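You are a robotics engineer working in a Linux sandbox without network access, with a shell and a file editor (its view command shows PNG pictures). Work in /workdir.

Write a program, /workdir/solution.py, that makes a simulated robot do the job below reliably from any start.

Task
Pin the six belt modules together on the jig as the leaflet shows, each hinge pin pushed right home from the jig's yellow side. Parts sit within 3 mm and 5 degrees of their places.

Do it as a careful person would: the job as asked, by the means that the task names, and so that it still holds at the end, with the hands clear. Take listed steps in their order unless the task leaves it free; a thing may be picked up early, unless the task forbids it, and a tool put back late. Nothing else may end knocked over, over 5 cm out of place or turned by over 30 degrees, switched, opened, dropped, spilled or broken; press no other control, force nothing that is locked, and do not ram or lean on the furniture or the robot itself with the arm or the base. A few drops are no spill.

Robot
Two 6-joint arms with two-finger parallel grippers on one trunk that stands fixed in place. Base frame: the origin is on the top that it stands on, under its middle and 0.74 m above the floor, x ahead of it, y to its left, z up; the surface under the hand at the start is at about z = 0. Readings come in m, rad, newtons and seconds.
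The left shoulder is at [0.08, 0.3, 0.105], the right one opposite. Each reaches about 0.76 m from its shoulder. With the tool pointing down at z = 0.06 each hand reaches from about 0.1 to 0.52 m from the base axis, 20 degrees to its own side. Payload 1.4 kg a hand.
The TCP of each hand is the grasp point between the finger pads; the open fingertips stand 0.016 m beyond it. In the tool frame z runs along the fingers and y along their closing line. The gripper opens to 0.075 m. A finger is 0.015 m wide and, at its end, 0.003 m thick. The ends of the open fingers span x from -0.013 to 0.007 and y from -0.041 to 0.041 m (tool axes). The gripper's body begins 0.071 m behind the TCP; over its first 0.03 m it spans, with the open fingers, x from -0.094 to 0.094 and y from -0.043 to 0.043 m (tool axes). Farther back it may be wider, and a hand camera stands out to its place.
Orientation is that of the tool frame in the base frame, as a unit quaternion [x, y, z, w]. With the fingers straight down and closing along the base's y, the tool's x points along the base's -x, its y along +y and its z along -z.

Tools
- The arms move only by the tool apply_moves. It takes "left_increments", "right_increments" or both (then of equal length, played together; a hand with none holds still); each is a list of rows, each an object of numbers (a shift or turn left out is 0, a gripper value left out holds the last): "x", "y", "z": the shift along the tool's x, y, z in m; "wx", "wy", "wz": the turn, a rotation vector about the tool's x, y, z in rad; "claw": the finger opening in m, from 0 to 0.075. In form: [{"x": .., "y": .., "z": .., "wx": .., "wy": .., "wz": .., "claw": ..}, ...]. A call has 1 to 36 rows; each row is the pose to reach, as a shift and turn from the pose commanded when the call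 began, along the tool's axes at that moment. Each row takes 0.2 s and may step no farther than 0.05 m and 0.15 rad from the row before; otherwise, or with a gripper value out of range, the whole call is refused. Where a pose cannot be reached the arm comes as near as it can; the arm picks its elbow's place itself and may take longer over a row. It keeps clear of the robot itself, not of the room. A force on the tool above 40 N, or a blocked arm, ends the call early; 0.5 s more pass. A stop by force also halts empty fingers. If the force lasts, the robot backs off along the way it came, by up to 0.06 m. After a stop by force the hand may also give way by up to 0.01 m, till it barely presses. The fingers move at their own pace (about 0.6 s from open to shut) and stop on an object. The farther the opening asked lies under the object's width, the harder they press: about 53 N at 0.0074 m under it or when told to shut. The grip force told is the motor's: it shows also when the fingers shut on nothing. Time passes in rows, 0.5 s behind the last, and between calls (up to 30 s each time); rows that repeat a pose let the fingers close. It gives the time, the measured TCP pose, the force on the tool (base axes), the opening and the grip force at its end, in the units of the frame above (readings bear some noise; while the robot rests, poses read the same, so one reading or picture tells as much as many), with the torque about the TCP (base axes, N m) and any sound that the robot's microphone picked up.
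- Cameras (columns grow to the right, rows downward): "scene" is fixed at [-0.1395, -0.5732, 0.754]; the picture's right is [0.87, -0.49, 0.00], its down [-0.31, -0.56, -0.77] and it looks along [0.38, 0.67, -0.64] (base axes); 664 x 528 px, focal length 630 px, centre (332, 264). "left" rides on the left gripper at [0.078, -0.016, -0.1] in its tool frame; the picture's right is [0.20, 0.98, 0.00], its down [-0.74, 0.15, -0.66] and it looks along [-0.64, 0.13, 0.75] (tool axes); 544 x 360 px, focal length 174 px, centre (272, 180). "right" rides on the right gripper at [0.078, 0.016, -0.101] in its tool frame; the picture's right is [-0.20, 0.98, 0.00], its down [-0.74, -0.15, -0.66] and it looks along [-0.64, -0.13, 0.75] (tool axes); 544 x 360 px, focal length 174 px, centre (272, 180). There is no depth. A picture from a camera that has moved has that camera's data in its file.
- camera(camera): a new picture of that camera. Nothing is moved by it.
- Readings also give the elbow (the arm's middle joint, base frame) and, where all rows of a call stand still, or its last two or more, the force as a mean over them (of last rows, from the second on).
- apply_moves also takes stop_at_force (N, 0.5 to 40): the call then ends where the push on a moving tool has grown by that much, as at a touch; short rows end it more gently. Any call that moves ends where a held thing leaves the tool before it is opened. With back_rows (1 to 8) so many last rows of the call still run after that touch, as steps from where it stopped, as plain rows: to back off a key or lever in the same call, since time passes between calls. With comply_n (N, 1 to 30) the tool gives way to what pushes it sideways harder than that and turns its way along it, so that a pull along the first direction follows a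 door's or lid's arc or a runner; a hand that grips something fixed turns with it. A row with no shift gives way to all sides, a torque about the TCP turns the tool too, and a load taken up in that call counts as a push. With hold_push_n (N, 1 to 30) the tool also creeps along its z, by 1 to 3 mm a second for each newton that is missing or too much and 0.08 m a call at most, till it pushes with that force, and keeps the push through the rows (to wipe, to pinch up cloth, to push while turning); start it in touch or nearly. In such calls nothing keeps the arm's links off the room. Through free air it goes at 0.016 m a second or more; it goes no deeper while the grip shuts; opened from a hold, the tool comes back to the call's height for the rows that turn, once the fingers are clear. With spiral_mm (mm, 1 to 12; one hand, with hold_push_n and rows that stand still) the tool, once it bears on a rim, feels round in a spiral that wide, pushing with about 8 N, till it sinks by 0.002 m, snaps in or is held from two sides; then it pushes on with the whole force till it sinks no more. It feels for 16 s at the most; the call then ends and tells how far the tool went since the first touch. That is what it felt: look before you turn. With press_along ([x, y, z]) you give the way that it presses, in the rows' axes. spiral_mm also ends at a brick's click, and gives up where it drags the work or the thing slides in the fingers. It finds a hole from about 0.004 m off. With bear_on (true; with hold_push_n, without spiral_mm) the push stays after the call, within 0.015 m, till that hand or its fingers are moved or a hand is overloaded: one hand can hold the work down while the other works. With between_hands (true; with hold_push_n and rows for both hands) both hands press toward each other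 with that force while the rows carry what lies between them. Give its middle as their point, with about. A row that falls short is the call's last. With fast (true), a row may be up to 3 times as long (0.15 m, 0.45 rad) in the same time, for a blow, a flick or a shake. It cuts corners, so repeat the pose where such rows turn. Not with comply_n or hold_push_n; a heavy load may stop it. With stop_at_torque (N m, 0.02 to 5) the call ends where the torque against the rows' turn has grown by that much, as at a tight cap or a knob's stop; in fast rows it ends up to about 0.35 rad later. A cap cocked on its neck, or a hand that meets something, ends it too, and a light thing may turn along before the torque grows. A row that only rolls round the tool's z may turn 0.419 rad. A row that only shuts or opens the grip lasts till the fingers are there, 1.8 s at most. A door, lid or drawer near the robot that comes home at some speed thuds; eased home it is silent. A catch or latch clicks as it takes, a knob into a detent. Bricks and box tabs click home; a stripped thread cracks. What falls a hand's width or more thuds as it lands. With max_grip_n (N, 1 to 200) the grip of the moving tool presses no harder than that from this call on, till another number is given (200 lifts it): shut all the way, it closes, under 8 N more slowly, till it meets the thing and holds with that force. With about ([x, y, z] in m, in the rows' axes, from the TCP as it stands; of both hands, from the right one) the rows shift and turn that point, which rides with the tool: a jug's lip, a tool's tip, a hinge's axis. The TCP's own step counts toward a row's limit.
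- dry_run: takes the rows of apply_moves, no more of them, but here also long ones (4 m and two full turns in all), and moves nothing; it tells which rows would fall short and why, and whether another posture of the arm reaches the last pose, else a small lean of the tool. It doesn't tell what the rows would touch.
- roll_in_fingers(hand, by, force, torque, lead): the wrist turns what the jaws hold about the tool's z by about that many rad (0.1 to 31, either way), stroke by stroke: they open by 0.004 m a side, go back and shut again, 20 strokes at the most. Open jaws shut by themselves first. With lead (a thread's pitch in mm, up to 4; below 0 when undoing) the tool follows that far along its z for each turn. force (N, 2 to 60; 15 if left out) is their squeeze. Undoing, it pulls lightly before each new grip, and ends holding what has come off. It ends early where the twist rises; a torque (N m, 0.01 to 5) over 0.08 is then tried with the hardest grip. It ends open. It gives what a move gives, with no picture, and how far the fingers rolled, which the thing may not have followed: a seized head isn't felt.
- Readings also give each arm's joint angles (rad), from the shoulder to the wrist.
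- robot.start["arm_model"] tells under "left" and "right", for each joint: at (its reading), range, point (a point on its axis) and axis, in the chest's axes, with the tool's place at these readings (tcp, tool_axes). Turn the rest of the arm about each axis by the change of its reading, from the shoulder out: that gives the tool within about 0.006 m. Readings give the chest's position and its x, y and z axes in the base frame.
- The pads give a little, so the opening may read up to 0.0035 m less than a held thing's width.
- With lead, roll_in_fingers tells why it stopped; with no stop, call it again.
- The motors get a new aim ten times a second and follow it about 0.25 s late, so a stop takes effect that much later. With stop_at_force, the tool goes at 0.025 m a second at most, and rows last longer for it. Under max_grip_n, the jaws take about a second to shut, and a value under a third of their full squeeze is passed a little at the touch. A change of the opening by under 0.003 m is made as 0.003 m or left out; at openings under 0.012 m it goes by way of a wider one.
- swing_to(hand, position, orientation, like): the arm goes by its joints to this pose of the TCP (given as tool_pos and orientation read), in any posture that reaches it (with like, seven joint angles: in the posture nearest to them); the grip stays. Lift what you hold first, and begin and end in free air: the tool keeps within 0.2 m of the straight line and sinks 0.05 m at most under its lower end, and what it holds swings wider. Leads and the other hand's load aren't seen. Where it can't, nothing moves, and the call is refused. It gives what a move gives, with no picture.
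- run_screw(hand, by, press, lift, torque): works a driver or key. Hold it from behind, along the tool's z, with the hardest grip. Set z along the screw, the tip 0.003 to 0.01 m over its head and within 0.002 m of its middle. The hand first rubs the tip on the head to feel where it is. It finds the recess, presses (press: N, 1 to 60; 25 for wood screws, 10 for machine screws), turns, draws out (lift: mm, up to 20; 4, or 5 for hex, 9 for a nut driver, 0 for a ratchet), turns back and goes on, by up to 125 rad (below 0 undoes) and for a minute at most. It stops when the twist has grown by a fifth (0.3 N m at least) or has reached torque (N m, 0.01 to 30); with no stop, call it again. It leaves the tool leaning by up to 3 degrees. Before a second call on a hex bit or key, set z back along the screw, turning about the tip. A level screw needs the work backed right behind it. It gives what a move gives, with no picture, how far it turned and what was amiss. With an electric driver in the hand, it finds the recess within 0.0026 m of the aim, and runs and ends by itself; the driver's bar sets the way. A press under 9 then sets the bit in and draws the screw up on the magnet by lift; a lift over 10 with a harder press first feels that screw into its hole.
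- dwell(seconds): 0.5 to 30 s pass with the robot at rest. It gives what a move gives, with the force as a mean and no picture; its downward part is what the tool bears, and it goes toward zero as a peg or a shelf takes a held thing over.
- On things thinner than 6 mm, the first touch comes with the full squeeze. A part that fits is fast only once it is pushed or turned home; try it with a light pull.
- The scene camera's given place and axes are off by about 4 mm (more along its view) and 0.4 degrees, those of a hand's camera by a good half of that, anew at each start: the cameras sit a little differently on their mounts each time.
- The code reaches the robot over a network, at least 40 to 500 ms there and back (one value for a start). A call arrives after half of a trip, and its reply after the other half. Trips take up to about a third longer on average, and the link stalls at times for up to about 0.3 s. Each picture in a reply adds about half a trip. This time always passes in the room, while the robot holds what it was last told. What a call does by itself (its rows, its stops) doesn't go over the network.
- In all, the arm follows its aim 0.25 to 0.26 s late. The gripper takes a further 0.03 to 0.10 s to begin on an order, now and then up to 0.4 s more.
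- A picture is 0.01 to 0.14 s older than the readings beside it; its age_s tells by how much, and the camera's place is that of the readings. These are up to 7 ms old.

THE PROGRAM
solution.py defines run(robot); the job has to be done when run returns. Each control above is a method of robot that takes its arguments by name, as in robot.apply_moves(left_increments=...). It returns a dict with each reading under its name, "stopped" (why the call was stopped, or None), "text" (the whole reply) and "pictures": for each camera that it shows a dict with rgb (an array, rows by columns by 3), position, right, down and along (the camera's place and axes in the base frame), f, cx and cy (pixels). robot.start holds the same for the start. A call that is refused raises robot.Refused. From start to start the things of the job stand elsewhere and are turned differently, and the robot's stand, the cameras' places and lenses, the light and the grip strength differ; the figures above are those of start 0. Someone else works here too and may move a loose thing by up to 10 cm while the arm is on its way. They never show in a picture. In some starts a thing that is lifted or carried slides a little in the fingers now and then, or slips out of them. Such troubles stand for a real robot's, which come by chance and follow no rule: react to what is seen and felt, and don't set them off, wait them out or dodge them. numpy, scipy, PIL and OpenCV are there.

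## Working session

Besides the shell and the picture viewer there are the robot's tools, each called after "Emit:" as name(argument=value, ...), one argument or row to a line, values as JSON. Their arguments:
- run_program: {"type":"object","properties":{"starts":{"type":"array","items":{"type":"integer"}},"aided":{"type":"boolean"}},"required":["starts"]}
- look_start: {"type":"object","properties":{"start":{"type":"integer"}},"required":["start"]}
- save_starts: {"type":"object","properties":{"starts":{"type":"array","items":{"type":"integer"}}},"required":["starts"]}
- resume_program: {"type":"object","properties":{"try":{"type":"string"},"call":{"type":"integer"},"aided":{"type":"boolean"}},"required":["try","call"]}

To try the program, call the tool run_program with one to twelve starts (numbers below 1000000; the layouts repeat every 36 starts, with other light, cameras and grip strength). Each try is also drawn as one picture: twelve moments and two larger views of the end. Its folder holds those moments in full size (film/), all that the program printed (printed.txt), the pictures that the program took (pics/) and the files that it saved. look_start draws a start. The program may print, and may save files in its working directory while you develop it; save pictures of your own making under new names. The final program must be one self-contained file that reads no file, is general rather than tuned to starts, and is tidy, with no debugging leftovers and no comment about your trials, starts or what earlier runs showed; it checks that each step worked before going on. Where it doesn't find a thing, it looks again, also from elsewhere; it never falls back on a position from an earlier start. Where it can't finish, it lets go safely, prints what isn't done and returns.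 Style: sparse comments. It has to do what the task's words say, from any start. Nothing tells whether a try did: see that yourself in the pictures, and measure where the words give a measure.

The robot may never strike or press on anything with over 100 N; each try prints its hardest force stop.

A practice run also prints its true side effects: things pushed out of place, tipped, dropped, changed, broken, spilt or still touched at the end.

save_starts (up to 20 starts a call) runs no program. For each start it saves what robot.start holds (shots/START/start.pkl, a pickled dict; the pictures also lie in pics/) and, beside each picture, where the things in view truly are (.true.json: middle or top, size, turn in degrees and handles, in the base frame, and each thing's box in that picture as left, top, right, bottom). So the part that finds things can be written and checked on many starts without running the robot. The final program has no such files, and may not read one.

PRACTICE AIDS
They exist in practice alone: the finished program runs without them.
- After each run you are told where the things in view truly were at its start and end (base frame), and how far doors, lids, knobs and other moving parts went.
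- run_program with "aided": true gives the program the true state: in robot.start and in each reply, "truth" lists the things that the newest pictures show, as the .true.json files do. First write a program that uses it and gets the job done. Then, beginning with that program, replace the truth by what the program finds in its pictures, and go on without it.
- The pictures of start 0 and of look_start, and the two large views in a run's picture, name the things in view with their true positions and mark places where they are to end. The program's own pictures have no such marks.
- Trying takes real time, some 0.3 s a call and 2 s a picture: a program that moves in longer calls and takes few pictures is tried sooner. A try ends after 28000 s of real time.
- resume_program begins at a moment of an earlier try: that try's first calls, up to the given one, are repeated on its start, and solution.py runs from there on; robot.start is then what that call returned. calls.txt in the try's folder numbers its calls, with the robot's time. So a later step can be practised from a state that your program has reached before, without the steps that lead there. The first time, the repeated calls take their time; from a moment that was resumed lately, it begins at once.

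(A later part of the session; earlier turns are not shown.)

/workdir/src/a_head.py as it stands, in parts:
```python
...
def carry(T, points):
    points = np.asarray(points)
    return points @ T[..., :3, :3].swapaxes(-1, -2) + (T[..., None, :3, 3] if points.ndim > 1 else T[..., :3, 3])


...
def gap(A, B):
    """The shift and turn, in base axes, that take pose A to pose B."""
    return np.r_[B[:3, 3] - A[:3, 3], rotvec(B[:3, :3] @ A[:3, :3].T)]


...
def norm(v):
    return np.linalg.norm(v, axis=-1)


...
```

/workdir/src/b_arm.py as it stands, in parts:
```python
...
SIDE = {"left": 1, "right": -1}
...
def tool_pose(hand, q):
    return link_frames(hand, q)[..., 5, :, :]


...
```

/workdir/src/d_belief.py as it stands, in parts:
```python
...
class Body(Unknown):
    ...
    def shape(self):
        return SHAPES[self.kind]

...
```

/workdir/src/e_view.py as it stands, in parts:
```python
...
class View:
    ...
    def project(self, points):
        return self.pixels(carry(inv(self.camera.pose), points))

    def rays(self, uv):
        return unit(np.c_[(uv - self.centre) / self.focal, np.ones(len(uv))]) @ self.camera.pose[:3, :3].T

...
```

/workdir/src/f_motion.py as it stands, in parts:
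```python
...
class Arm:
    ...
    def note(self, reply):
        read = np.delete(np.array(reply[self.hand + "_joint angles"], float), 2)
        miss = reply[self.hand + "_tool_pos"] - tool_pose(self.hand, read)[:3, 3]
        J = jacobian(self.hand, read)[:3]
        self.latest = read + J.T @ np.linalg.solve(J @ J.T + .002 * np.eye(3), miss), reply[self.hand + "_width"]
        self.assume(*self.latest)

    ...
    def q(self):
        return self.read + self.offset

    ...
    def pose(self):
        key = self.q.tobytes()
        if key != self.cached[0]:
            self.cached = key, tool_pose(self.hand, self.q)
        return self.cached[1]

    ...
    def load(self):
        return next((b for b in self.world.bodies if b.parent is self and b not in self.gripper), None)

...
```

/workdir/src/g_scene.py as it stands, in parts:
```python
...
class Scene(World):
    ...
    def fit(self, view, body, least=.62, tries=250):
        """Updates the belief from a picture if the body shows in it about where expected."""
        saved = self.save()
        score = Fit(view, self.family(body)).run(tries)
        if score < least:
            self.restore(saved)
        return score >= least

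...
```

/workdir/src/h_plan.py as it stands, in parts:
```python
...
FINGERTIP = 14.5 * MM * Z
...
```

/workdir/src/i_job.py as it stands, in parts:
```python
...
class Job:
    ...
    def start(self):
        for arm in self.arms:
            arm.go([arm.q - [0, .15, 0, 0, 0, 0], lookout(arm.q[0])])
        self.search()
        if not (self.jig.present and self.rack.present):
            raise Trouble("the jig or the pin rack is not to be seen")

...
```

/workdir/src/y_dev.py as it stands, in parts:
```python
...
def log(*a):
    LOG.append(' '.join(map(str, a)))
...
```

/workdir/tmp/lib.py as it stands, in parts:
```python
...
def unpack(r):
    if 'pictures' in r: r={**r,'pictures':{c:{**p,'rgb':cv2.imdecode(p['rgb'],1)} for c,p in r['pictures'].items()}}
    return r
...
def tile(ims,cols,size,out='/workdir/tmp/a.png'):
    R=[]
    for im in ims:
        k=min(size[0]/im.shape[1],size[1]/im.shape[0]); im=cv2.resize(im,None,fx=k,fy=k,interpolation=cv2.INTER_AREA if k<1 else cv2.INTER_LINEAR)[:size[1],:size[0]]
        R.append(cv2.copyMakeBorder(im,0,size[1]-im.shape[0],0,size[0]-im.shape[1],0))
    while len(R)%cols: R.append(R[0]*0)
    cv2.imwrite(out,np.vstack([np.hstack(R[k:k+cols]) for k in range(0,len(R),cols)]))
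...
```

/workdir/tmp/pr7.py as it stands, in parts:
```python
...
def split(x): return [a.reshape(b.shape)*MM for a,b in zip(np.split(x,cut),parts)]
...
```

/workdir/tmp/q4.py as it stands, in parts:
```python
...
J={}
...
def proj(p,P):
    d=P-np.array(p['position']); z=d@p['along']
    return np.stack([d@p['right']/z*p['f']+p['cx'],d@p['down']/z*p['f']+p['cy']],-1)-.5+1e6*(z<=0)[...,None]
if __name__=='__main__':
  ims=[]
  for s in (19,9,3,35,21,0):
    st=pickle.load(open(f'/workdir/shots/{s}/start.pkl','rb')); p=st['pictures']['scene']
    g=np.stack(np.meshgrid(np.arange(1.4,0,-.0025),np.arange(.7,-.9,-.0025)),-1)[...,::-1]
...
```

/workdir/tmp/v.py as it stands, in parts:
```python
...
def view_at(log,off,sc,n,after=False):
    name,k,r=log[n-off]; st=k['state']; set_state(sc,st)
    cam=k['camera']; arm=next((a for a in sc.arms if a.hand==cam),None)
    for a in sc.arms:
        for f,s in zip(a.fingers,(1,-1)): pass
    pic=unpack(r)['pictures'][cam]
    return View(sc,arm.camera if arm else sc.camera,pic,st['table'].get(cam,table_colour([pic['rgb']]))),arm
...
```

View /workdir/tmp/a.png

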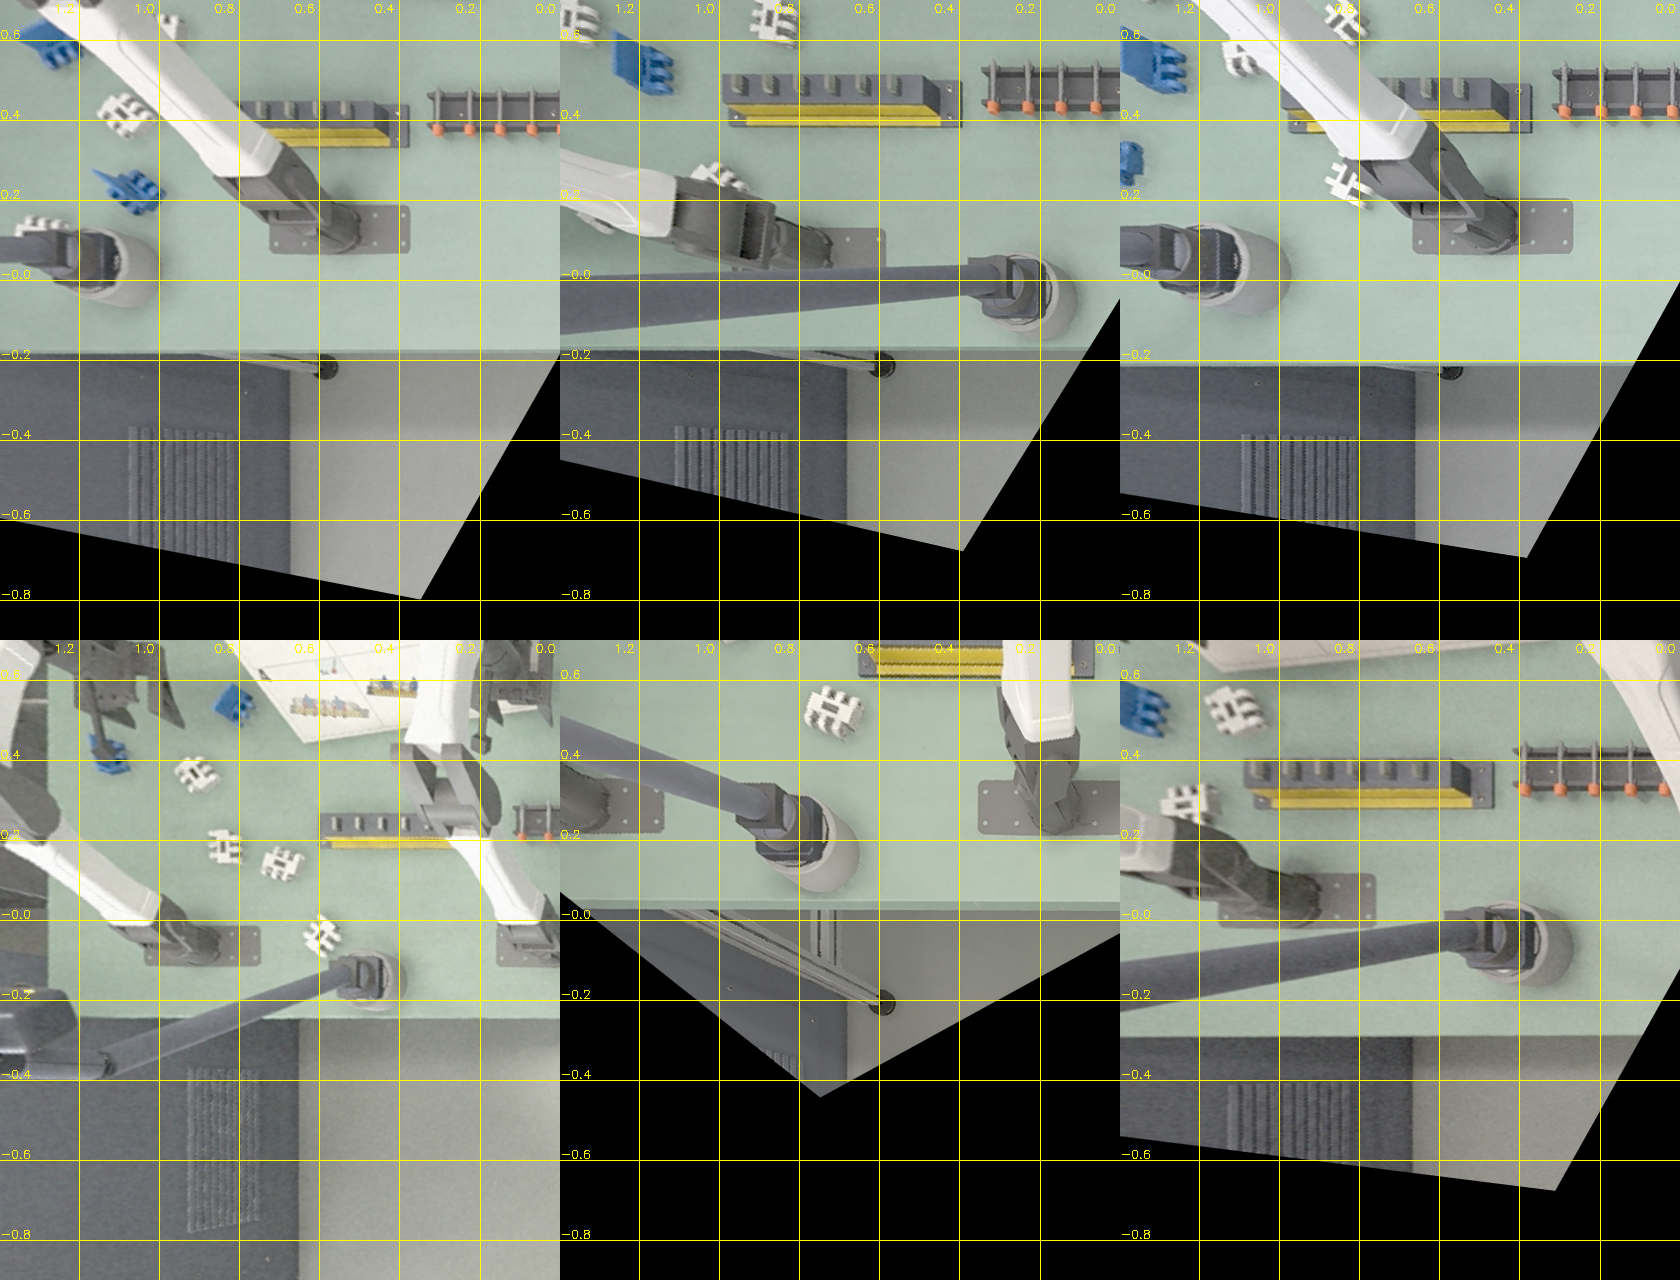

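```bash
cd /workdir && export OMP_NUM_THREADS=1 && cat > tmp/q5.py <<'E'
exec(open('/workdir/tmp/q4.py').read().split("if __name__=='__main__':\n  ims")[0])
ims=[]
def rect(p,s,Y0):
    g=np.stack(np.meshgrid(np.arange(-.6,.8,.0025),np.arange(.8,-.4,-.0025)),-1)
    P=np.dstack([g[...,0],np.full(g.shape[:2],Y0),g[...,1]])+J[s]
    uv=np.float32(proj(p,P)); im=cv2.remap((255*(p['rgb'][...,::-1]/255)**.5).astype(np.uint8),uv[...,0],uv[...,1],cv2.INTER_LINEAR)
    for x in np.arange(-.6,.8,.2): c=int((x+.6)/.0025); cv2.line(im,(c,0),(c,640),(0,255,255),1); cv2.putText(im,'%.1f'%x,(c-25,12),0,.4,(0,255,255))
    for z in np.arange(-.4,.8,.2): c=int((.8-z)/.0025); cv2.line(im,(0,c),(560,c),(0,255,255),1); cv2.putText(im,'%.1f'%z,(0,c-2),0,.4,(0,255,255))
    return im
for s in (19,9,6,35):
    st=pickle.load(open(f'/workdir/shots/{s}/start.pkl','rb')); ims.append(rect(st['pictures']['scene'],s,.645))
for run,s in (('034_start251',35),('034_start245',29),('034_start247',31)):
    L,off,sc=load(run); k=0
    for n,(name,kw,r) in enumerate(L[:200]):
        if name=='camera' and kw['camera']=='left':
            p=unpack(r)['pictures']['left']
            if p['along'][1]>.35 and k<2: ims.append(rect(p,s,.645)); k+=1
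tile(ims[:9],3,(560,480))
E
python tmp/q5.py
```

```text
(no output)
```

View /workdir/tmp/a.png

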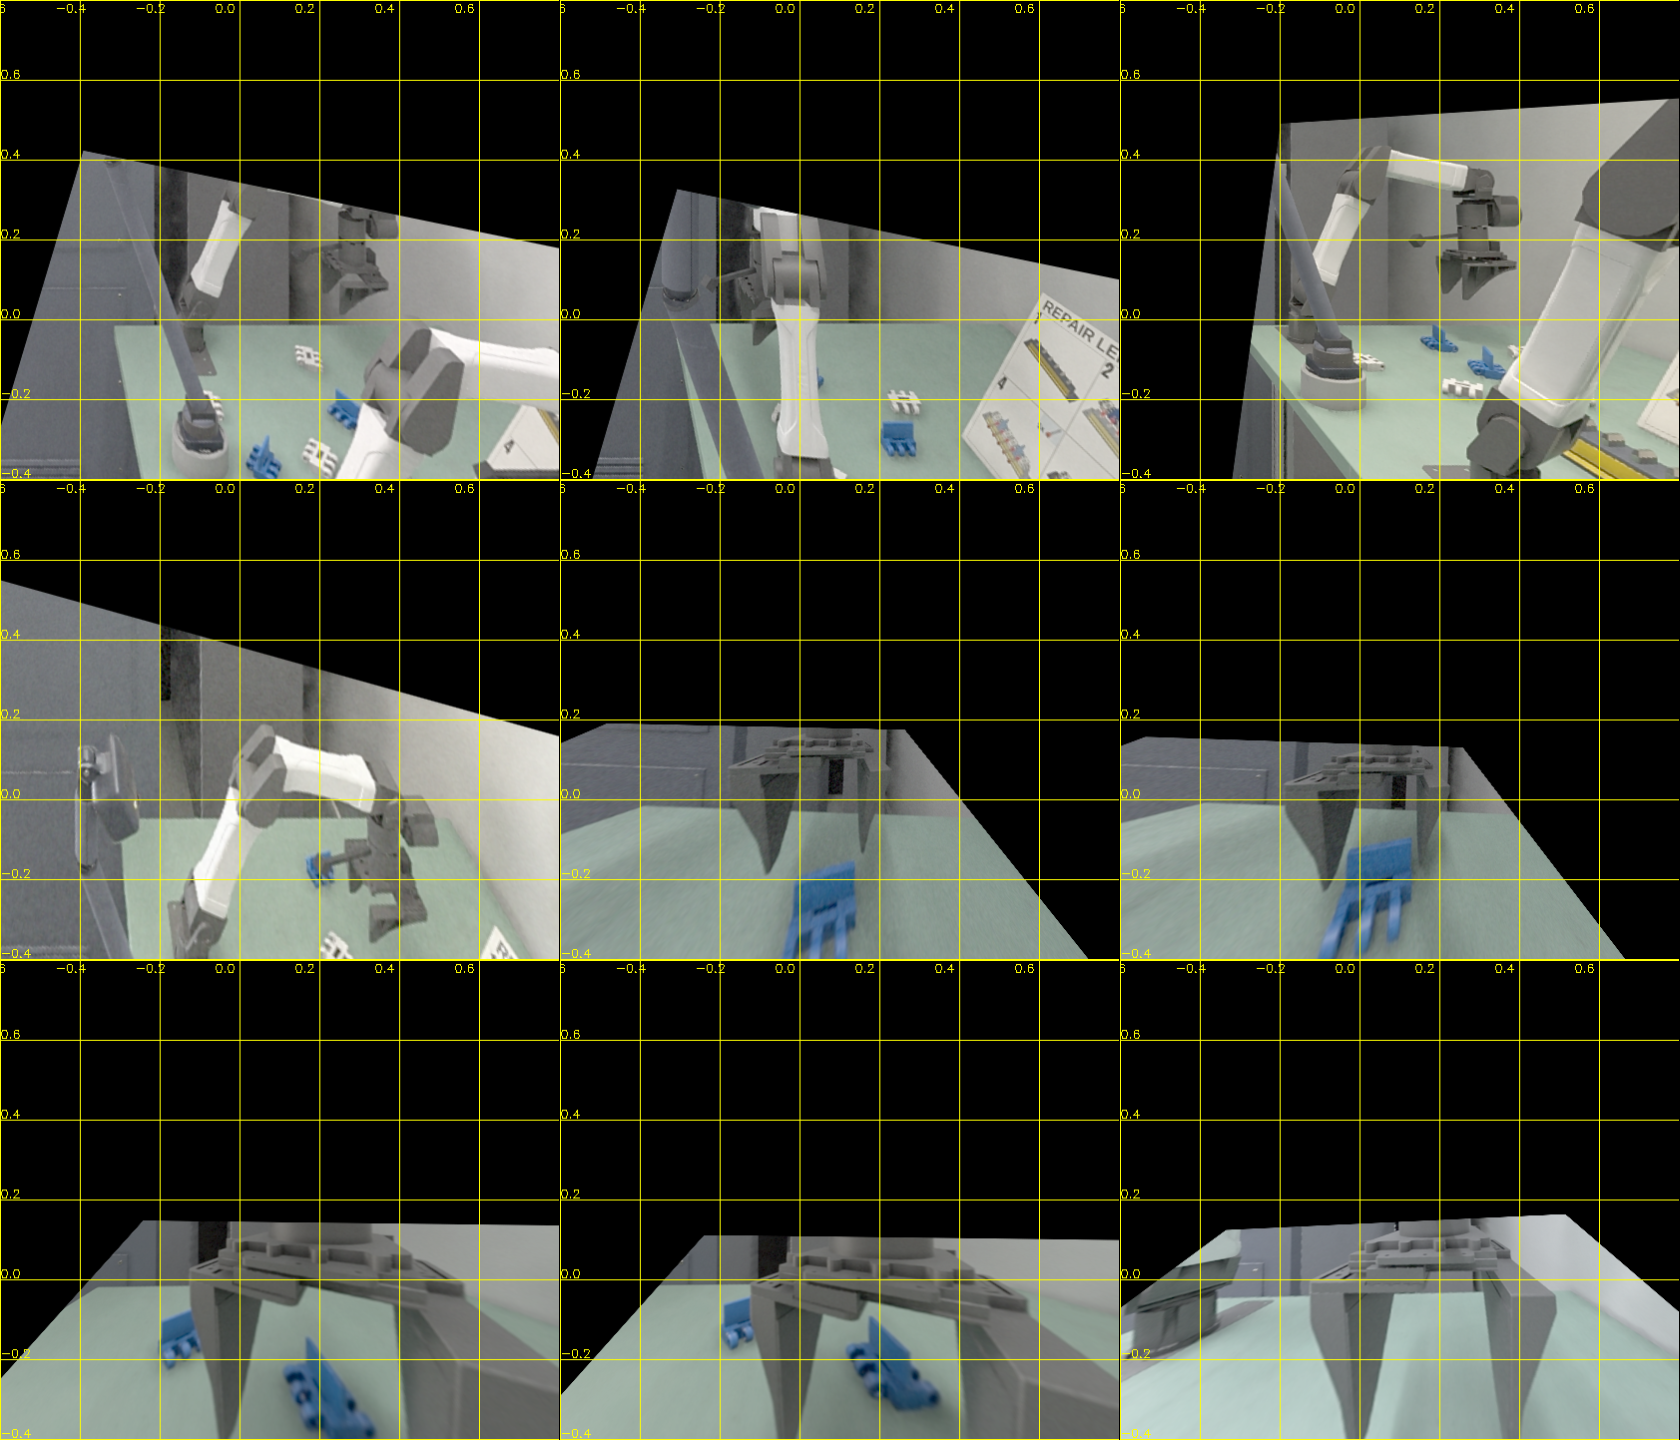

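```bash
cd /workdir && export OMP_NUM_THREADS=1 && cat > tmp/q6.py <<'E'
exec(open('/workdir/tmp/q4.py').read().split("if __name__=='__main__':\n  ims")[0])
ims=[];P=[]
for run,s in (('034_start245',29),('034_start252',0),('034_start271',19)):
    L,off,sc=load(run); k=0
    for n,(name,kw,r) in enumerate(L):
        if name=='camera' and kw['camera']!='scene':
            p=r['pictures'][kw['camera']]
            if p['along'][1]<-.3 and p['position'][1]-J[s][1]<-.3 and all(norm(np.array(p['position'])-J[s]-q[0])>.12 for q in P):
                v,arm=view_at(L,off,sc,n); P.append((v.camera.place-J[s],run,n)); print(P[-1])
                im=(255*(v.rgb[...,::-1]/255)**.7).astype(np.uint8).copy()
                for z in (0,.2,.4):
                    for u in v.project(J[s]+[(x,-.72,z) for x in np.arange(-.5,.5,.05)]):
                        if abs(u).max()<2000: cv2.circle(im,tuple(u.astype(int)),2,(0,0,255),-1)
                cv2.putText(im,f'{run} {n}',(5,15),0,.5,(0,255,255)); ims.append(im)
tile(ims[:9],3,(544,360))
E
python tmp/q6.py
```

```text
(array([-0.1, -0.6,  0.3]), '034_start245', 17)
```

View /workdir/tmp/a.png

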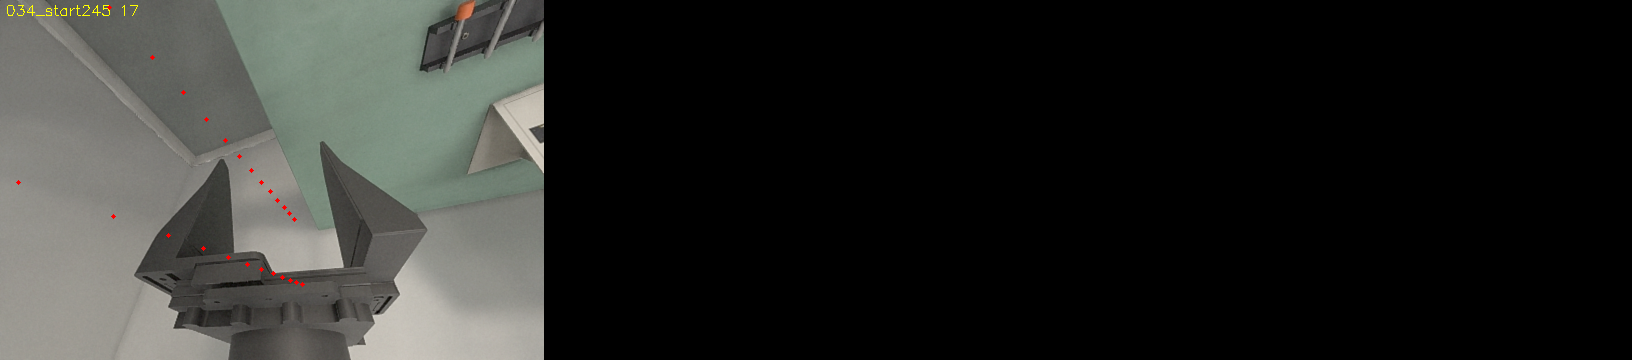

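```bash
cd /workdir && export OMP_NUM_THREADS=1 && cat > tmp/q6.py <<'E'
exec(open('/workdir/tmp/q4.py').read().split("if __name__=='__main__':\n  ims")[0])
ims=[];P=[]
for run,s in (('034_start245',29),('034_start251',35),('034_start247',31),('034_start271',19),('034_start278',26)):
    L,off,sc=load(run); k=0
    for n,(name,kw,r) in enumerate(L):
        if name=='camera' and kw['camera']!='scene':
            p=r['pictures'][kw['camera']]
            uv=proj(p,J[s]+[-.4,-.9,0])
            if 20<uv[0]<520 and 20<uv[1]<250 and not 170<uv[0]<380 or 170<uv[0]<380 and 20<uv[1]<140:
              if all(norm(np.array(p['position'])-J[s]-q[0])>.15 for q in P):
                v,arm=view_at(L,off,sc,n); P.append((v.camera.place-J[s],run,n)); print(P[-1])
                im=(255*(v.rgb[...,::-1]/255)**.7).astype(np.uint8).copy()
                cv2.putText(im,f'{run} {n}',(5,15),0,.5,(0,255,255)); ims.append(im)
tile(ims[:9],3,(544,360))
E
python tmp/q6.py
```

```text
(array([-0.2, -0. ,  0.3]), '034_start245', 6)
(array([-0.2,  0.3,  0.3]), '034_start251', 5)
(array([-0. ,  0.1,  0.2]), '034_start251', 106)
(array([-0. , -0.2,  0.2]), '034_start251', 205)
(array([-0.2,  0.4,  0.3]), '034_start247', 5)
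(array([0.1, 0.2, 0.1]), '034_start271', 149)
(array([0.1, 0.5, 0.1]), '034_start278', 60)
(array([-0. ,  0.6,  0.1]), '034_start278', 104)
```

View /workdir/tmp/a.png

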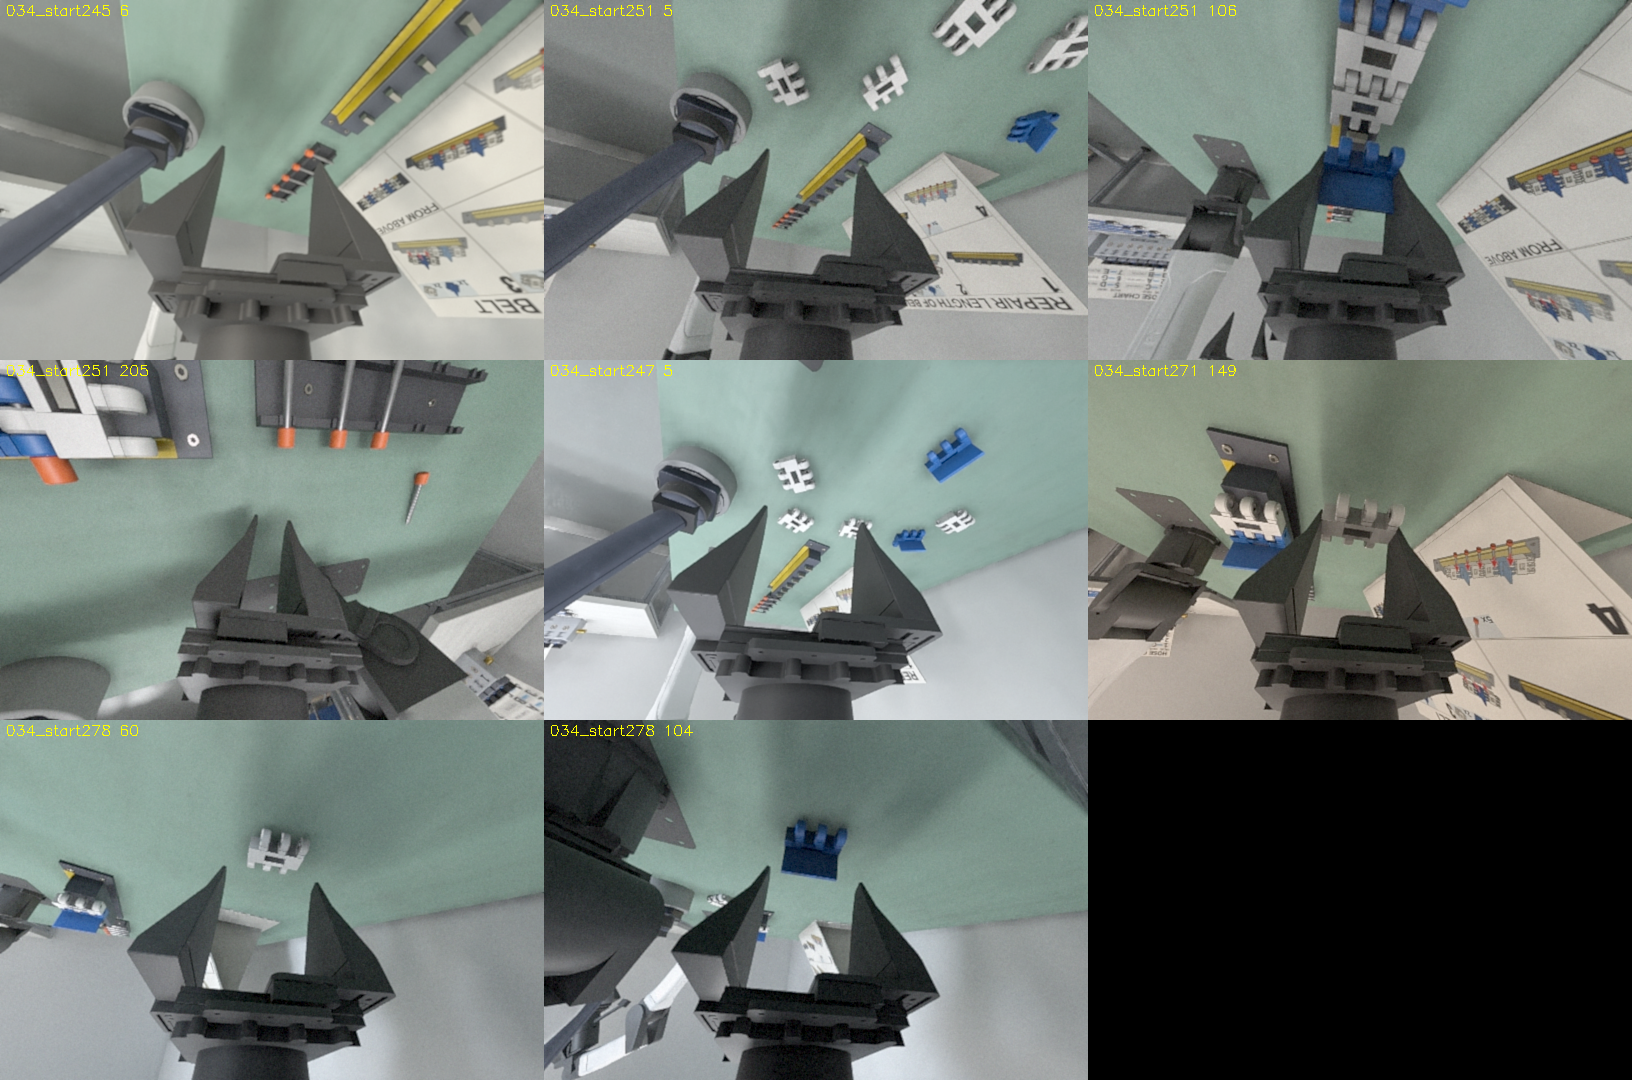

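```bash
cd /workdir && export OMP_NUM_THREADS=1 && cat > tmp/q7.py <<'E'
exec(open('/workdir/tmp/q4.py').read().split("if __name__=='__main__':\n  ims")[0])
np.set_printoptions(precision=2)
def ray(run,s,n,uv):
    L,off,sc=load(run); v,arm=view_at(L,off,sc,n); return v.camera.place-J[s],v.rays(np.array([uv],float))[0]
def tri(*R):
    A=sum(np.eye(3)-np.outer(d,d) for o,d in R); b=sum((np.eye(3)-np.outer(d,d))@o for o,d in R); p=np.linalg.solve(A,b); return p,[norm(np.cross(p-o,d)) for o,d in R]
for a in (('034_start245',29,6,(125,255)),('034_start245',29,6,(128,222)),('034_start247',31,5,(111,275)),('034_start247',31,5,(115,250))):
    o,d=ray(*a); print(a,o-d*o[2]/d[2])
L,off,sc=load('033_start219'); v,arm=view_at(L,off,sc,208)
print(tri(ray('033_start219',3,208,(427,192)),ray('034_start271',19,149,(80,295)),ray('034_start251',35,106,(80,299))))
print(tri(ray('033_start219',3,208,(490,115)),ray('034_start245',29,6,(128,222)),ray('034_start247',31,5,(115,250))))
E
python tmp/q7.py
```

```text
('034_start245', 29, 6, (125, 255)) [-0.43 -1.53  0.  ]
('034_start245', 29, 6, (128, 222)) [-0.37 -0.87  0.  ]
('034_start247', 31, 5, (111, 275)) [-0.66 -2.42  0.  ]
('034_start247', 31, 5, (115, 250)) [-0.47 -1.03  0.  ]
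(array([-1.47, -2.33,  0.37]), [np.float64(0.007275298866901847), np.float64(0.01791846331602583), np.float64(0.011389221512341416)])
(array([-0.39, -1.08, -0.01]), [np.float64(0.12047805889604167), np.float64(0.0537721197156049), np.float64(0.09128234381178052)])
```

```bash
cd /workdir && python - <<'E'
import glob,re,numpy as np
for h in ('0.01 ','-0.0015'):
    Z=[(float(l.replace('[',' ').replace(']',' ').split()[4]),d[5:]) for d in sorted(glob.glob('runs/0[23]*')) if glob.glob(d+'/log.txt') for l in open(d+'/log.txt') if l.startswith('   seat '+h)]
    z=np.array([a for a,b in Z]); print(h,len(z),np.percentile(z,[1,5,25,50,75,95,99]).round(1),sorted(Z)[:22])
E
sed -n '/TROUBLE module 4/,/module 5/p' runs/034_start245/log.txt | grep "seat\|miss\|width"
```

```text
0.01  361 [-4.6 -2.1 -0.1  0.4  0.9  1.6  2.1] [(-12.1, '034_start252'), (-8.1, '034_start252'), (-5.0, '034_start252'), (-4.7, '034_start252'), (-4.5, '034_start252'), (-4.4, '034_start252'), (-3.0, '026_start233'), (-2.9, '024_start149'), (-2.9, '026_start230'), (-2.9, '026_start233'), (-2.9, '026_start233'), (-2.9, '034_start249'), (-2.8, '026_start233'), (-2.6, '026_start230'), (-2.6, '026_start230'), (-2.5, '026_start230'), (-2.4, '026_start227'), (-2.3, '024_start166'), (-2.1, '034_start250'), (-2.0, '024_start152'), (-1.7, '022_start149'), (-1.6, '034_start246')]
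-0.0015 355 [-12.9  -2.8  -1.9  -1.6  -1.3  -1.   -0.8] [(-13.3, '026_start233'), (-13.2, '026_start233'), (-13.0, '026_start230'), (-13.0, '026_start233'), (-12.9, '026_start230'), (-12.9, '026_start233'), (-12.6, '026_start230'), (-12.4, '026_start230'), (-3.5, '024_start149'), (-3.3, '022_start149'), (-3.1, '022_start149'), (-3.1, '034_start245'), (-3.0, '024_start149'), (-3.0, '034_start245'), (-2.9, '034_start245'), (-2.8, '022_start149'), (-2.8, '024_start149'), (-2.8, '024_start149'), (-2.8, '034_start245'), (-2.7, '022_start149'), (-2.7, '022_start149'), (-2.7, '022_start149')]
   miss [-1.2  0.3 -2.  -3.9  3.9  7.2]
   width 0.0541
   miss [-0.3  0.5 -0.5  3.1 -0.5  2.4]
   seat 0.01 [ 0.7 -0.   0.3 -2.3 -0.4 -0. ]
   seat -0.0015 [ 0.9  0.2 -2.  -1.7 -2.7 -0.3]
   seated True [ -0.8   0.1   1.5 -25.7 -19.7   9.5]
```

```bash
cd /workdir && export OMP_NUM_THREADS=1 && cat tmp/oor.py; python tmp/oor.py 034_start251 034_start271; python tmp/v.py 034_start251 205
```

```text
"""refused rows of real runs against the berth model"""
exec(open('/workdir/tmp/v.py').read().split("if __name__")[0])
def rowpose(T,r): return T@pose([r['x'],r['y'],r['z']],rot([r['wx'],r['wy'],r['wz']]))
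for run in sys.argv[1:]:
    L,off,sc=load(run); prev=L[0][2]; seen=0
    for n,(name,k,r) in enumerate(L):
        if name!='apply_moves': continue
        for arm in sc.arms:
            key=[x for x in r if x.startswith(arm.hand+' hand out')]
            if key:
                m=re.search(r'row (\d+): (.*)\)',r[key[0]]); arm.note(r); arm.other.note(r); q1=arm.read.copy()
                rows=k[arm.hand+'_increments']; arm.note(prev); T=tool_pose(arm.hand,arm.read)
                qs=joints_for(arm.hand,np.array([rowpose(T,x) for x in rows]))
                b=arm.berth(qs,prev[arm.hand+'_width'],arm.other.read)*1e3
                print(run[-3:],n,arm.hand,'row',m[1],'/',len(rows),m[2][10:],'w',prev[arm.hand+'_width'],rows[0].get('claw'),'| row b',b[int(m[1])-1].round(1),'min',b.min().round(1),'end b',(arm.berth(q1[None],r[arm.hand+'_width'],arm.other.read)*1e3),np.round(q1*100),np.array(r[arm.hand+'_tool_pos'])*1e3,'oth',np.round(arm.other.read[:2]*100))
        prev=r
251 206 left row 4 / 22 uld meet the robot's body; short by 0.006 m and 0.017 rad w 0.024 None | row b -14.2 min -25.0 end b [-3.5] [ 150.   79.  115.   89.  177. -188.] [ 173.1 -232.1   43.9] oth [-148.   -1.]
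271 233 right row 3 / 6  its end (1 is at the shoulder); short by 0.01 m and 0.017 rad w 0.0247 None | row b 104.9 min 103.8 end b [104.8] [-239.   45.   61.  153.  157.   10.] [-233.9 -581.1  287.5] oth [-31.  -2.]
```

```bash
cd /workdir && export OMP_NUM_THREADS=1 && cat > tmp/q8.py <<'E'
exec(open('/workdir/tmp/lib.py').read())
np.set_printoptions(precision=3)
for d in sorted(glob.glob('runs/03[24]*')):
    L=pickle.load(open(d+'/log.pkl','rb')); G=[]
    for n,(name,k,r) in enumerate(L):
        if 'state' in k:
            for hand,a in zip(SIDE,k['state']['arms']):
                g=gap(a[2],tool_pose(hand,a[3][0])); G.append((norm(g[:3]),norm(g[3:]),n))
    G=np.array(G); print(d[5:],np.percentile(G[:,0],[50,99,100]),np.percentile(G[:,1],[50,99,100]),G[G[:,0].argmax(),2])
E
python tmp/q8.py
```

```text
032_start216 [0.002 0.005 0.005] [0.005 0.015 0.021] 157.0
032_start219 [0.001 0.006 0.007] [0.005 0.015 0.023] 222.0
032_start236 [0.002 0.034 0.034] [0.006 0.165 0.166] 186.0
032_start237 [0.001 0.005 0.006] [0.006 0.014 0.017] 84.0
032_start239 [0.001 0.049 0.049] [0.006 0.243 0.244] 190.0
032_start240 [0.001 0.01  0.01 ] [0.005 0.046 0.047] 104.0
032_start241 [0.001 0.004 0.006] [0.004 0.012 0.019] 259.0
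032_start242 [0.002 0.007 0.009] [0.004 0.016 0.026] 290.0
032_start243 [0.001 0.041 0.042] [0.005 0.199 0.199] 200.0
032_start244 [0.001 0.006 0.008] [0.005 0.014 0.018] 212.0
034_start245 [0.001 0.005 0.006] [0.005 0.014 0.02 ] 464.0
034_start246 [0.001 0.024 0.024] [0.004 0.118 0.118] 201.0
034_start247 [0.001 0.004 0.006] [0.005 0.013 0.016] 161.0
034_start248 [0.001 0.005 0.007] [0.004 0.014 0.017] 50.0
034_start249 [0.002 0.033 0.033] [0.007 0.153 0.153] 215.0
034_start250 [0.002 0.035 0.035] [0.006 0.167 0.168] 216.0
034_start251 [0.001 0.052 0.061] [0.006 0.255 0.255] 205.0
034_start252 [0.002 0.032 0.036] [0.01  0.098 0.129] 791.0
034_start271 [0.002 0.006 0.007] [0.003 0.014 0.027] 204.0
034_start278 [0.001 0.004 0.007] [0.005 0.014 0.018] 172.0
034_start280 [0.002 0.005 0.006] [0.004 0.013 0.019] 81.0
```

```bash
cd /workdir && export OMP_NUM_THREADS=1 && cat > tmp/q2.py <<'E'
exec(open('/workdir/tmp/v.py').read().split("if __name__")[0])
L,off,sc=load(sys.argv[1]); hand=sys.argv[2]; arm=next(a for a in sc.arms if a.hand==hand)
for n in range(int(sys.argv[3]),int(sys.argv[4])+1):
    name,k,r=L[n-off]
    if name=='camera':
        v,_=view_at(L,off,sc,n); sc.fit(v,sc.jig)
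        print(n,'truth',[(t['name'][:5],np.array(t['centre'])*1e3,t['yaw'],t['tilt'],t['foot_top_z']) for t in r.get('truth',[]) if t['centre'][2]>.025 and abs(t['centre'][1]-arm.pose[1,3])<.04 and t['name']!='leaflet']); continue
    if name!='apply_moves' or hand+'_increments' not in k: continue
    arm.note(r)
    print(n,len(k[hand+'_increments']),'tip',carry(arm.pose,FINGERTIP)*1e3,'z',arm.pose[:3,2]*100,'F',np.array(r[hand+'_wrist_force']),'w %.1f'%(r[hand+'_width']*1e3), r['stopped'] or '')
E
python tmp/q2.py 034_start252 right 174 187;  python tmp/q2.py 034_start252 left 193 248
```

```text
174 truth [('fligh', array([205., 257.,  58.]), 90.0, 0, [0.036, 0.08]), ('belt ', array([205., 295.,  44.]), -90.0, 0, [0.036, 0.052]), ('hinge', array([139., 275.,  46.]), -88.0, 72, [0.038, 0.054])]
175 7 tip [132.5 276.9  43.1] z [-39.6  47.1 -78.8] F [-0.6 -3.6 -0.7] w 4.5 
176 truth [('fligh', array([205., 257.,  58.]), 90.0, 0, [0.036, 0.08]), ('belt ', array([205., 295.,  44.]), -90.0, 0, [0.036, 0.052]), ('hinge', array([138., 276.,  45.]), -89.0, 72, [0.037, 0.053])]
177 2 tip [135.7 277.5  40.9] z [-39.7  46.3 -79.3] F [-1.4 -2.  -1. ] w 4.5 
178 2 tip [139.  275.9  37.2] z [-39.7  46.4 -79.2] F [-1.  -3.5 -0.6] w 4.5 
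179 2 tip [143.4 277.7  42.4] z [-40.1  46.4 -79. ] F [-0.9 -3.3 -1.7] w 4.5 
180 2 tip [144.3 277.1  41.7] z [-40.5  46.9 -78.5] F [-0.9  1.5  2. ] w 4.5 
181 2 tip [153.4 276.6  42.3] z [-39.5  47.  -78.9] F [-1.5 -2.5 -1.5] w 4.5 
182 2 tip [154.4 276.9  42. ] z [-40.1  46.7 -78.8] F [-0.6 -3.4 -0.4] w 4.5 
183 2 tip [158.2 276.8  42.1] z [-39.4  46.4 -79.3] F [0.  2.3 1.3] w 4.5 
184 truth [('fligh', array([205., 257.,  58.]), 88.0, 0, [0.036, 0.08]), ('belt ', array([205., 295.,  44.]), -90.0, 0, [0.036, 0.052]), ('hinge', array([161., 277.,  43.]), -88.0, 72, [0.035, 0.051])]
185 4 tip [154.1 277.   42.4] z [-40.2  45.8 -79.3] F [-0.4 -1.5 -0.7] w 14.5 
186 5 tip [160.4 270.2  68.5] z [-40.   45.4 -79.6] F [-1.  -1.6 -0.7] w 14.5 
187 truth [('fligh', array([205., 257.,  58.]), 91.0, 0, [0.036, 0.08]), ('belt ', array([204., 295.,  48.]), -89.0, 10, [0.033, 0.062]), ('hinge', array([160., 276.,  36.]), -32.0, 81, [0.02, 0.052])]
193 truth [('fligh', array([205., 257.,  58.]), 91.0, 0, [0.036, 0.08]), ('belt ', array([204., 295.,  48.]), -89.0, 10, [0.033, 0.062]), ('hinge', array([160., 276.,  36.]), -32.0, 81, [0.02, 0.052])]
194 14 tip [118.1 273.7  36.1] z [-51.2 -41.6 -75.1] F [-0.1  0.   0.4] w 0.0 
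195 truth [('fligh', array([205., 257.,  58.]), 91.0, 0, [0.036, 0.08]), ('belt ', array([204., 295.,  48.]), -89.0, 10, [0.033, 0.062]), ('hinge', array([160., 276.,  36.]), -32.0, 81, [0.02, 0.052])]
196 12 tip [118.2 273.8  33.2] z [-51.4 -42.1 -74.7] F [-0.5  0.9  0. ] w 0.0 
197 truth [('fligh', array([205., 257.,  58.]), 91.0, 0, [0.036, 0.08]), ('belt ', array([204., 295.,  48.]), -89.0, 10, [0.033, 0.062]), ('hinge', array([160., 276.,  36.]), -32.0, 81, [0.02, 0.052])]
198 2 tip [120.8 274.2  33.1] z [-51.6 -41.8 -74.8] F [-1.3  1.3 -1.2] w 0.0 
199 2 tip [125.1 273.8  34.1] z [-51.2 -41.8 -75.1] F [0.  0.4 0.1] w 0.0 
200 2 tip [130.4 273.9  35.2] z [-51.9 -41.3 -74.8] F [-1.1  0.3 -0.6] w 0.0 
201 2 tip [132.4 274.2  37.3] z [-51.4 -42.  -74.8] F [-1.   0.  -0.8] w 0.0 
202 2 tip [136.2 274.1  37.6] z [-51.3 -41.6 -75.1] F [-1.1 -0.7 -0.5] w 0.0 
203 2 tip [140.2 274.1  38.2] z [-51.5 -41.4 -75. ] F [-2.3 -0.6  0. ] w 0.0 
204 2 tip [144.  274.3  39.4] z [-51.5 -42.  -74.7] F [-2.9 -3.   0.7] w 0.0 
205 2 tip [147.4 273.5  39.5] z [-51.7 -41.8 -74.7] F [-1.3  0.4  0.5] w 0.0 
206 2 tip [151.5 273.1  40. ] z [-51.4 -41.8 -74.9] F [-1.9 -0.4 -0.2] w 0.0 
207 2 tip [155.8 274.   40.4] z [-51.3 -41.7 -75. ] F [-0.9 -0.2  0.1] w 0.0 
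208 2 tip [156.3 273.7  41.3] z [-52.3 -41.8 -74.3] F [-1.6  0.   0. ] w 0.0 
209 16 tip [156.5 274.   42. ] z [-52.3 -41.8 -74.3] F [ 1.3  0.1 -0.3] w 0.0 
210 4 tip [152.7 273.8  58.2] z [-50.9 -41.9 -75.2] F [ 1.4  0.7 -1.1] w 0.0 
211 truth [('fligh', array([205., 257.,  58.]), 91.0, 0, [0.036, 0.08]), ('belt ', array([204., 295.,  47.]), -89.0, 7, [0.034, 0.059]), ('hinge', array([160., 275.,  38.]), -23.0, 84, [0.023, 0.052])]
212 20 tip [222.3 274.3 118.7] z [  -0.3   -0.1 -100. ] F [ 3.  -0.3  0.6] w 75.0 
213 truth [('fligh', array([205., 257.,  58.]), 91.0, 1, [0.036, 0.081]), ('belt ', array([204., 295.,  47.]), -90.0, 9, [0.034, 0.06]), ('hinge', array([159., 275.,  36.]), -17.0, 85, [0.02, 0.052])]
214 32 tip [-280.8  554.2  282. ] z [-45.2  33.7 -82.6] F [ 0.9 -0.8 -0.7] w 75.0 
217 truth []
218 truth []
220 4 tip [-281.2  554.6  280.2] z [-44.9  33.5 -82.8] F [-0.2  1.6  1.7] w 0.0 
221 36 tip [116.  273.4  46.6] z [-51.4 -41.6 -75. ] F [-0.3  1.5 -0.1] w 0.0 
222 truth [('fligh', array([205., 257.,  58.]), 91.0, 1, [0.036, 0.081]), ('belt ', array([204., 295.,  47.]), -90.0, 9, [0.034, 0.06]), ('hinge', array([159., 275.,  36.]), -17.0, 85, [0.02, 0.052])]
223 9 tip [118.8 274.9  29.1] z [-51.  -41.1 -75.6] F [ 0.2 -1.6  0.9] w 0.0 
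224 truth [('fligh', array([205., 257.,  58.]), 91.0, 1, [0.036, 0.081]), ('belt ', array([204., 295.,  47.]), -90.0, 9, [0.034, 0.06]), ('hinge', array([159., 275.,  36.]), -17.0, 85, [0.02, 0.052])]
225 8 tip [118.2 274.9  28.3] z [-51.3 -41.6 -75.1] F [3.8 1.9 1.3] w 0.0 
226 truth [('fligh', array([205., 257.,  58.]), 91.0, 1, [0.036, 0.081]), ('belt ', array([204., 295.,  47.]), -90.0, 9, [0.034, 0.06]), ('hinge', array([159., 275.,  36.]), -17.0, 85, [0.02, 0.052])]
227 8 tip [118.5 274.7  27.9] z [-51.3 -41.5 -75.2] F [4.2 2.7 1.5] w 0.0 
228 truth [('fligh', array([205., 257.,  58.]), 91.0, 1, [0.036, 0.081]), ('belt ', array([204., 295.,  47.]), -90.0, 9, [0.034, 0.06]), ('hinge', array([159., 275.,  36.]), -17.0, 85, [0.02, 0.052])]
229 8 tip [118.  274.2  27.7] z [-51.9 -41.4 -74.8] F [3.4 1.1 0.5] w 0.0 
230 truth [('fligh', array([205., 257.,  58.]), 91.0, 1, [0.036, 0.081]), ('belt ', array([204., 295.,  47.]), -90.0, 9, [0.034, 0.06]), ('hinge', array([159., 275.,  36.]), -17.0, 85, [0.02, 0.052])]
231 8 tip [118.5 275.   27.5] z [-51.6 -41.2 -75.1] F [3.1 0.7 0.8] w 0.0 
232 truth [('fligh', array([205., 257.,  58.]), 91.0, 1, [0.036, 0.081]), ('belt ', array([204., 295.,  47.]), -90.0, 9, [0.034, 0.06]), ('hinge', array([159., 275.,  36.]), -17.0, 85, [0.02, 0.052])]
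233 8 tip [117.6 275.3  28.5] z [-52.5 -41.1 -74.5] F [2.9 0.4 2. ] w 0.0 
234 truth [('fligh', array([205., 257.,  58.]), 91.0, 1, [0.036, 0.081]), ('belt ', array([204., 295.,  47.]), -90.0, 9, [0.034, 0.06]), ('hinge', array([159., 275.,  36.]), -17.0, 85, [0.02, 0.052])]
235 2 tip [118.5 273.5  28. ] z [-51.8 -41.3 -74.9] F [0.8 1.8 0.7] w 0.0 
236 2 tip [120.5 272.4  31.4] z [-52.6 -42.1 -73.9] F [-0.8 -0.3 -0.1] w 0.0 
237 2 tip [127.6 272.5  33.3] z [-52.  -42.5 -74.1] F [ 2.7  1.3 -1.1] w 0.0 
238 2 tip [129.7 273.1  35.3] z [-52.  -41.6 -74.6] F [-1.   1.  -0.9] w 0.0 
239 2 tip [133.3 273.3  36.7] z [-52.  -42.2 -74.3] F [-0.9  0.2  0.6] w 0.0 
240 2 tip [139.8 273.4  36.7] z [-51.7 -41.4 -74.9] F [-1.5  0.4 -0.4] w 0.0 
241 2 tip [142.4 273.3  38.8] z [-51.8 -41.8 -74.6] F [-1.8  0.2  0.4] w 0.0 
242 2 tip [146.4 272.9  40.3] z [-51.8 -42.  -74.6] F [-1.5  1.   0.1] w 0.0 
243 2 tip [150.4 273.3  40.5] z [-51.7 -42.3 -74.4] F [-1.8  0.2 -0.5] w 0.0 
244 2 tip [154.4 273.1  39.7] z [-51.5 -41.9 -74.8] F [-1.6  0.4  0.2] w 0.0 
245 2 tip [157.6 273.   42.1] z [-52.6 -41.8 -74.1] F [-1.5  0.5  0. ] w 0.0 
246 20 tip [154.5 271.3  42.6] z [-53.5 -42.1 -73.2] F [-2.4 -0.1 -0.5] w 0.0 
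247 4 tip [146.8 272.5  59.1] z [-52.7 -41.6 -74.1] F [-0.1  0.2 -1.3] w 0.0 
248 truth [('fligh', array([205., 257.,  58.]), 91.0, 0, [0.036, 0.08]), ('belt ', array([205., 295.,  46.]), -89.0, 5, [0.035, 0.057]), ('hinge', array([159., 274.,  38.]), -22.0, 84, [0.024, 0.052])]
```

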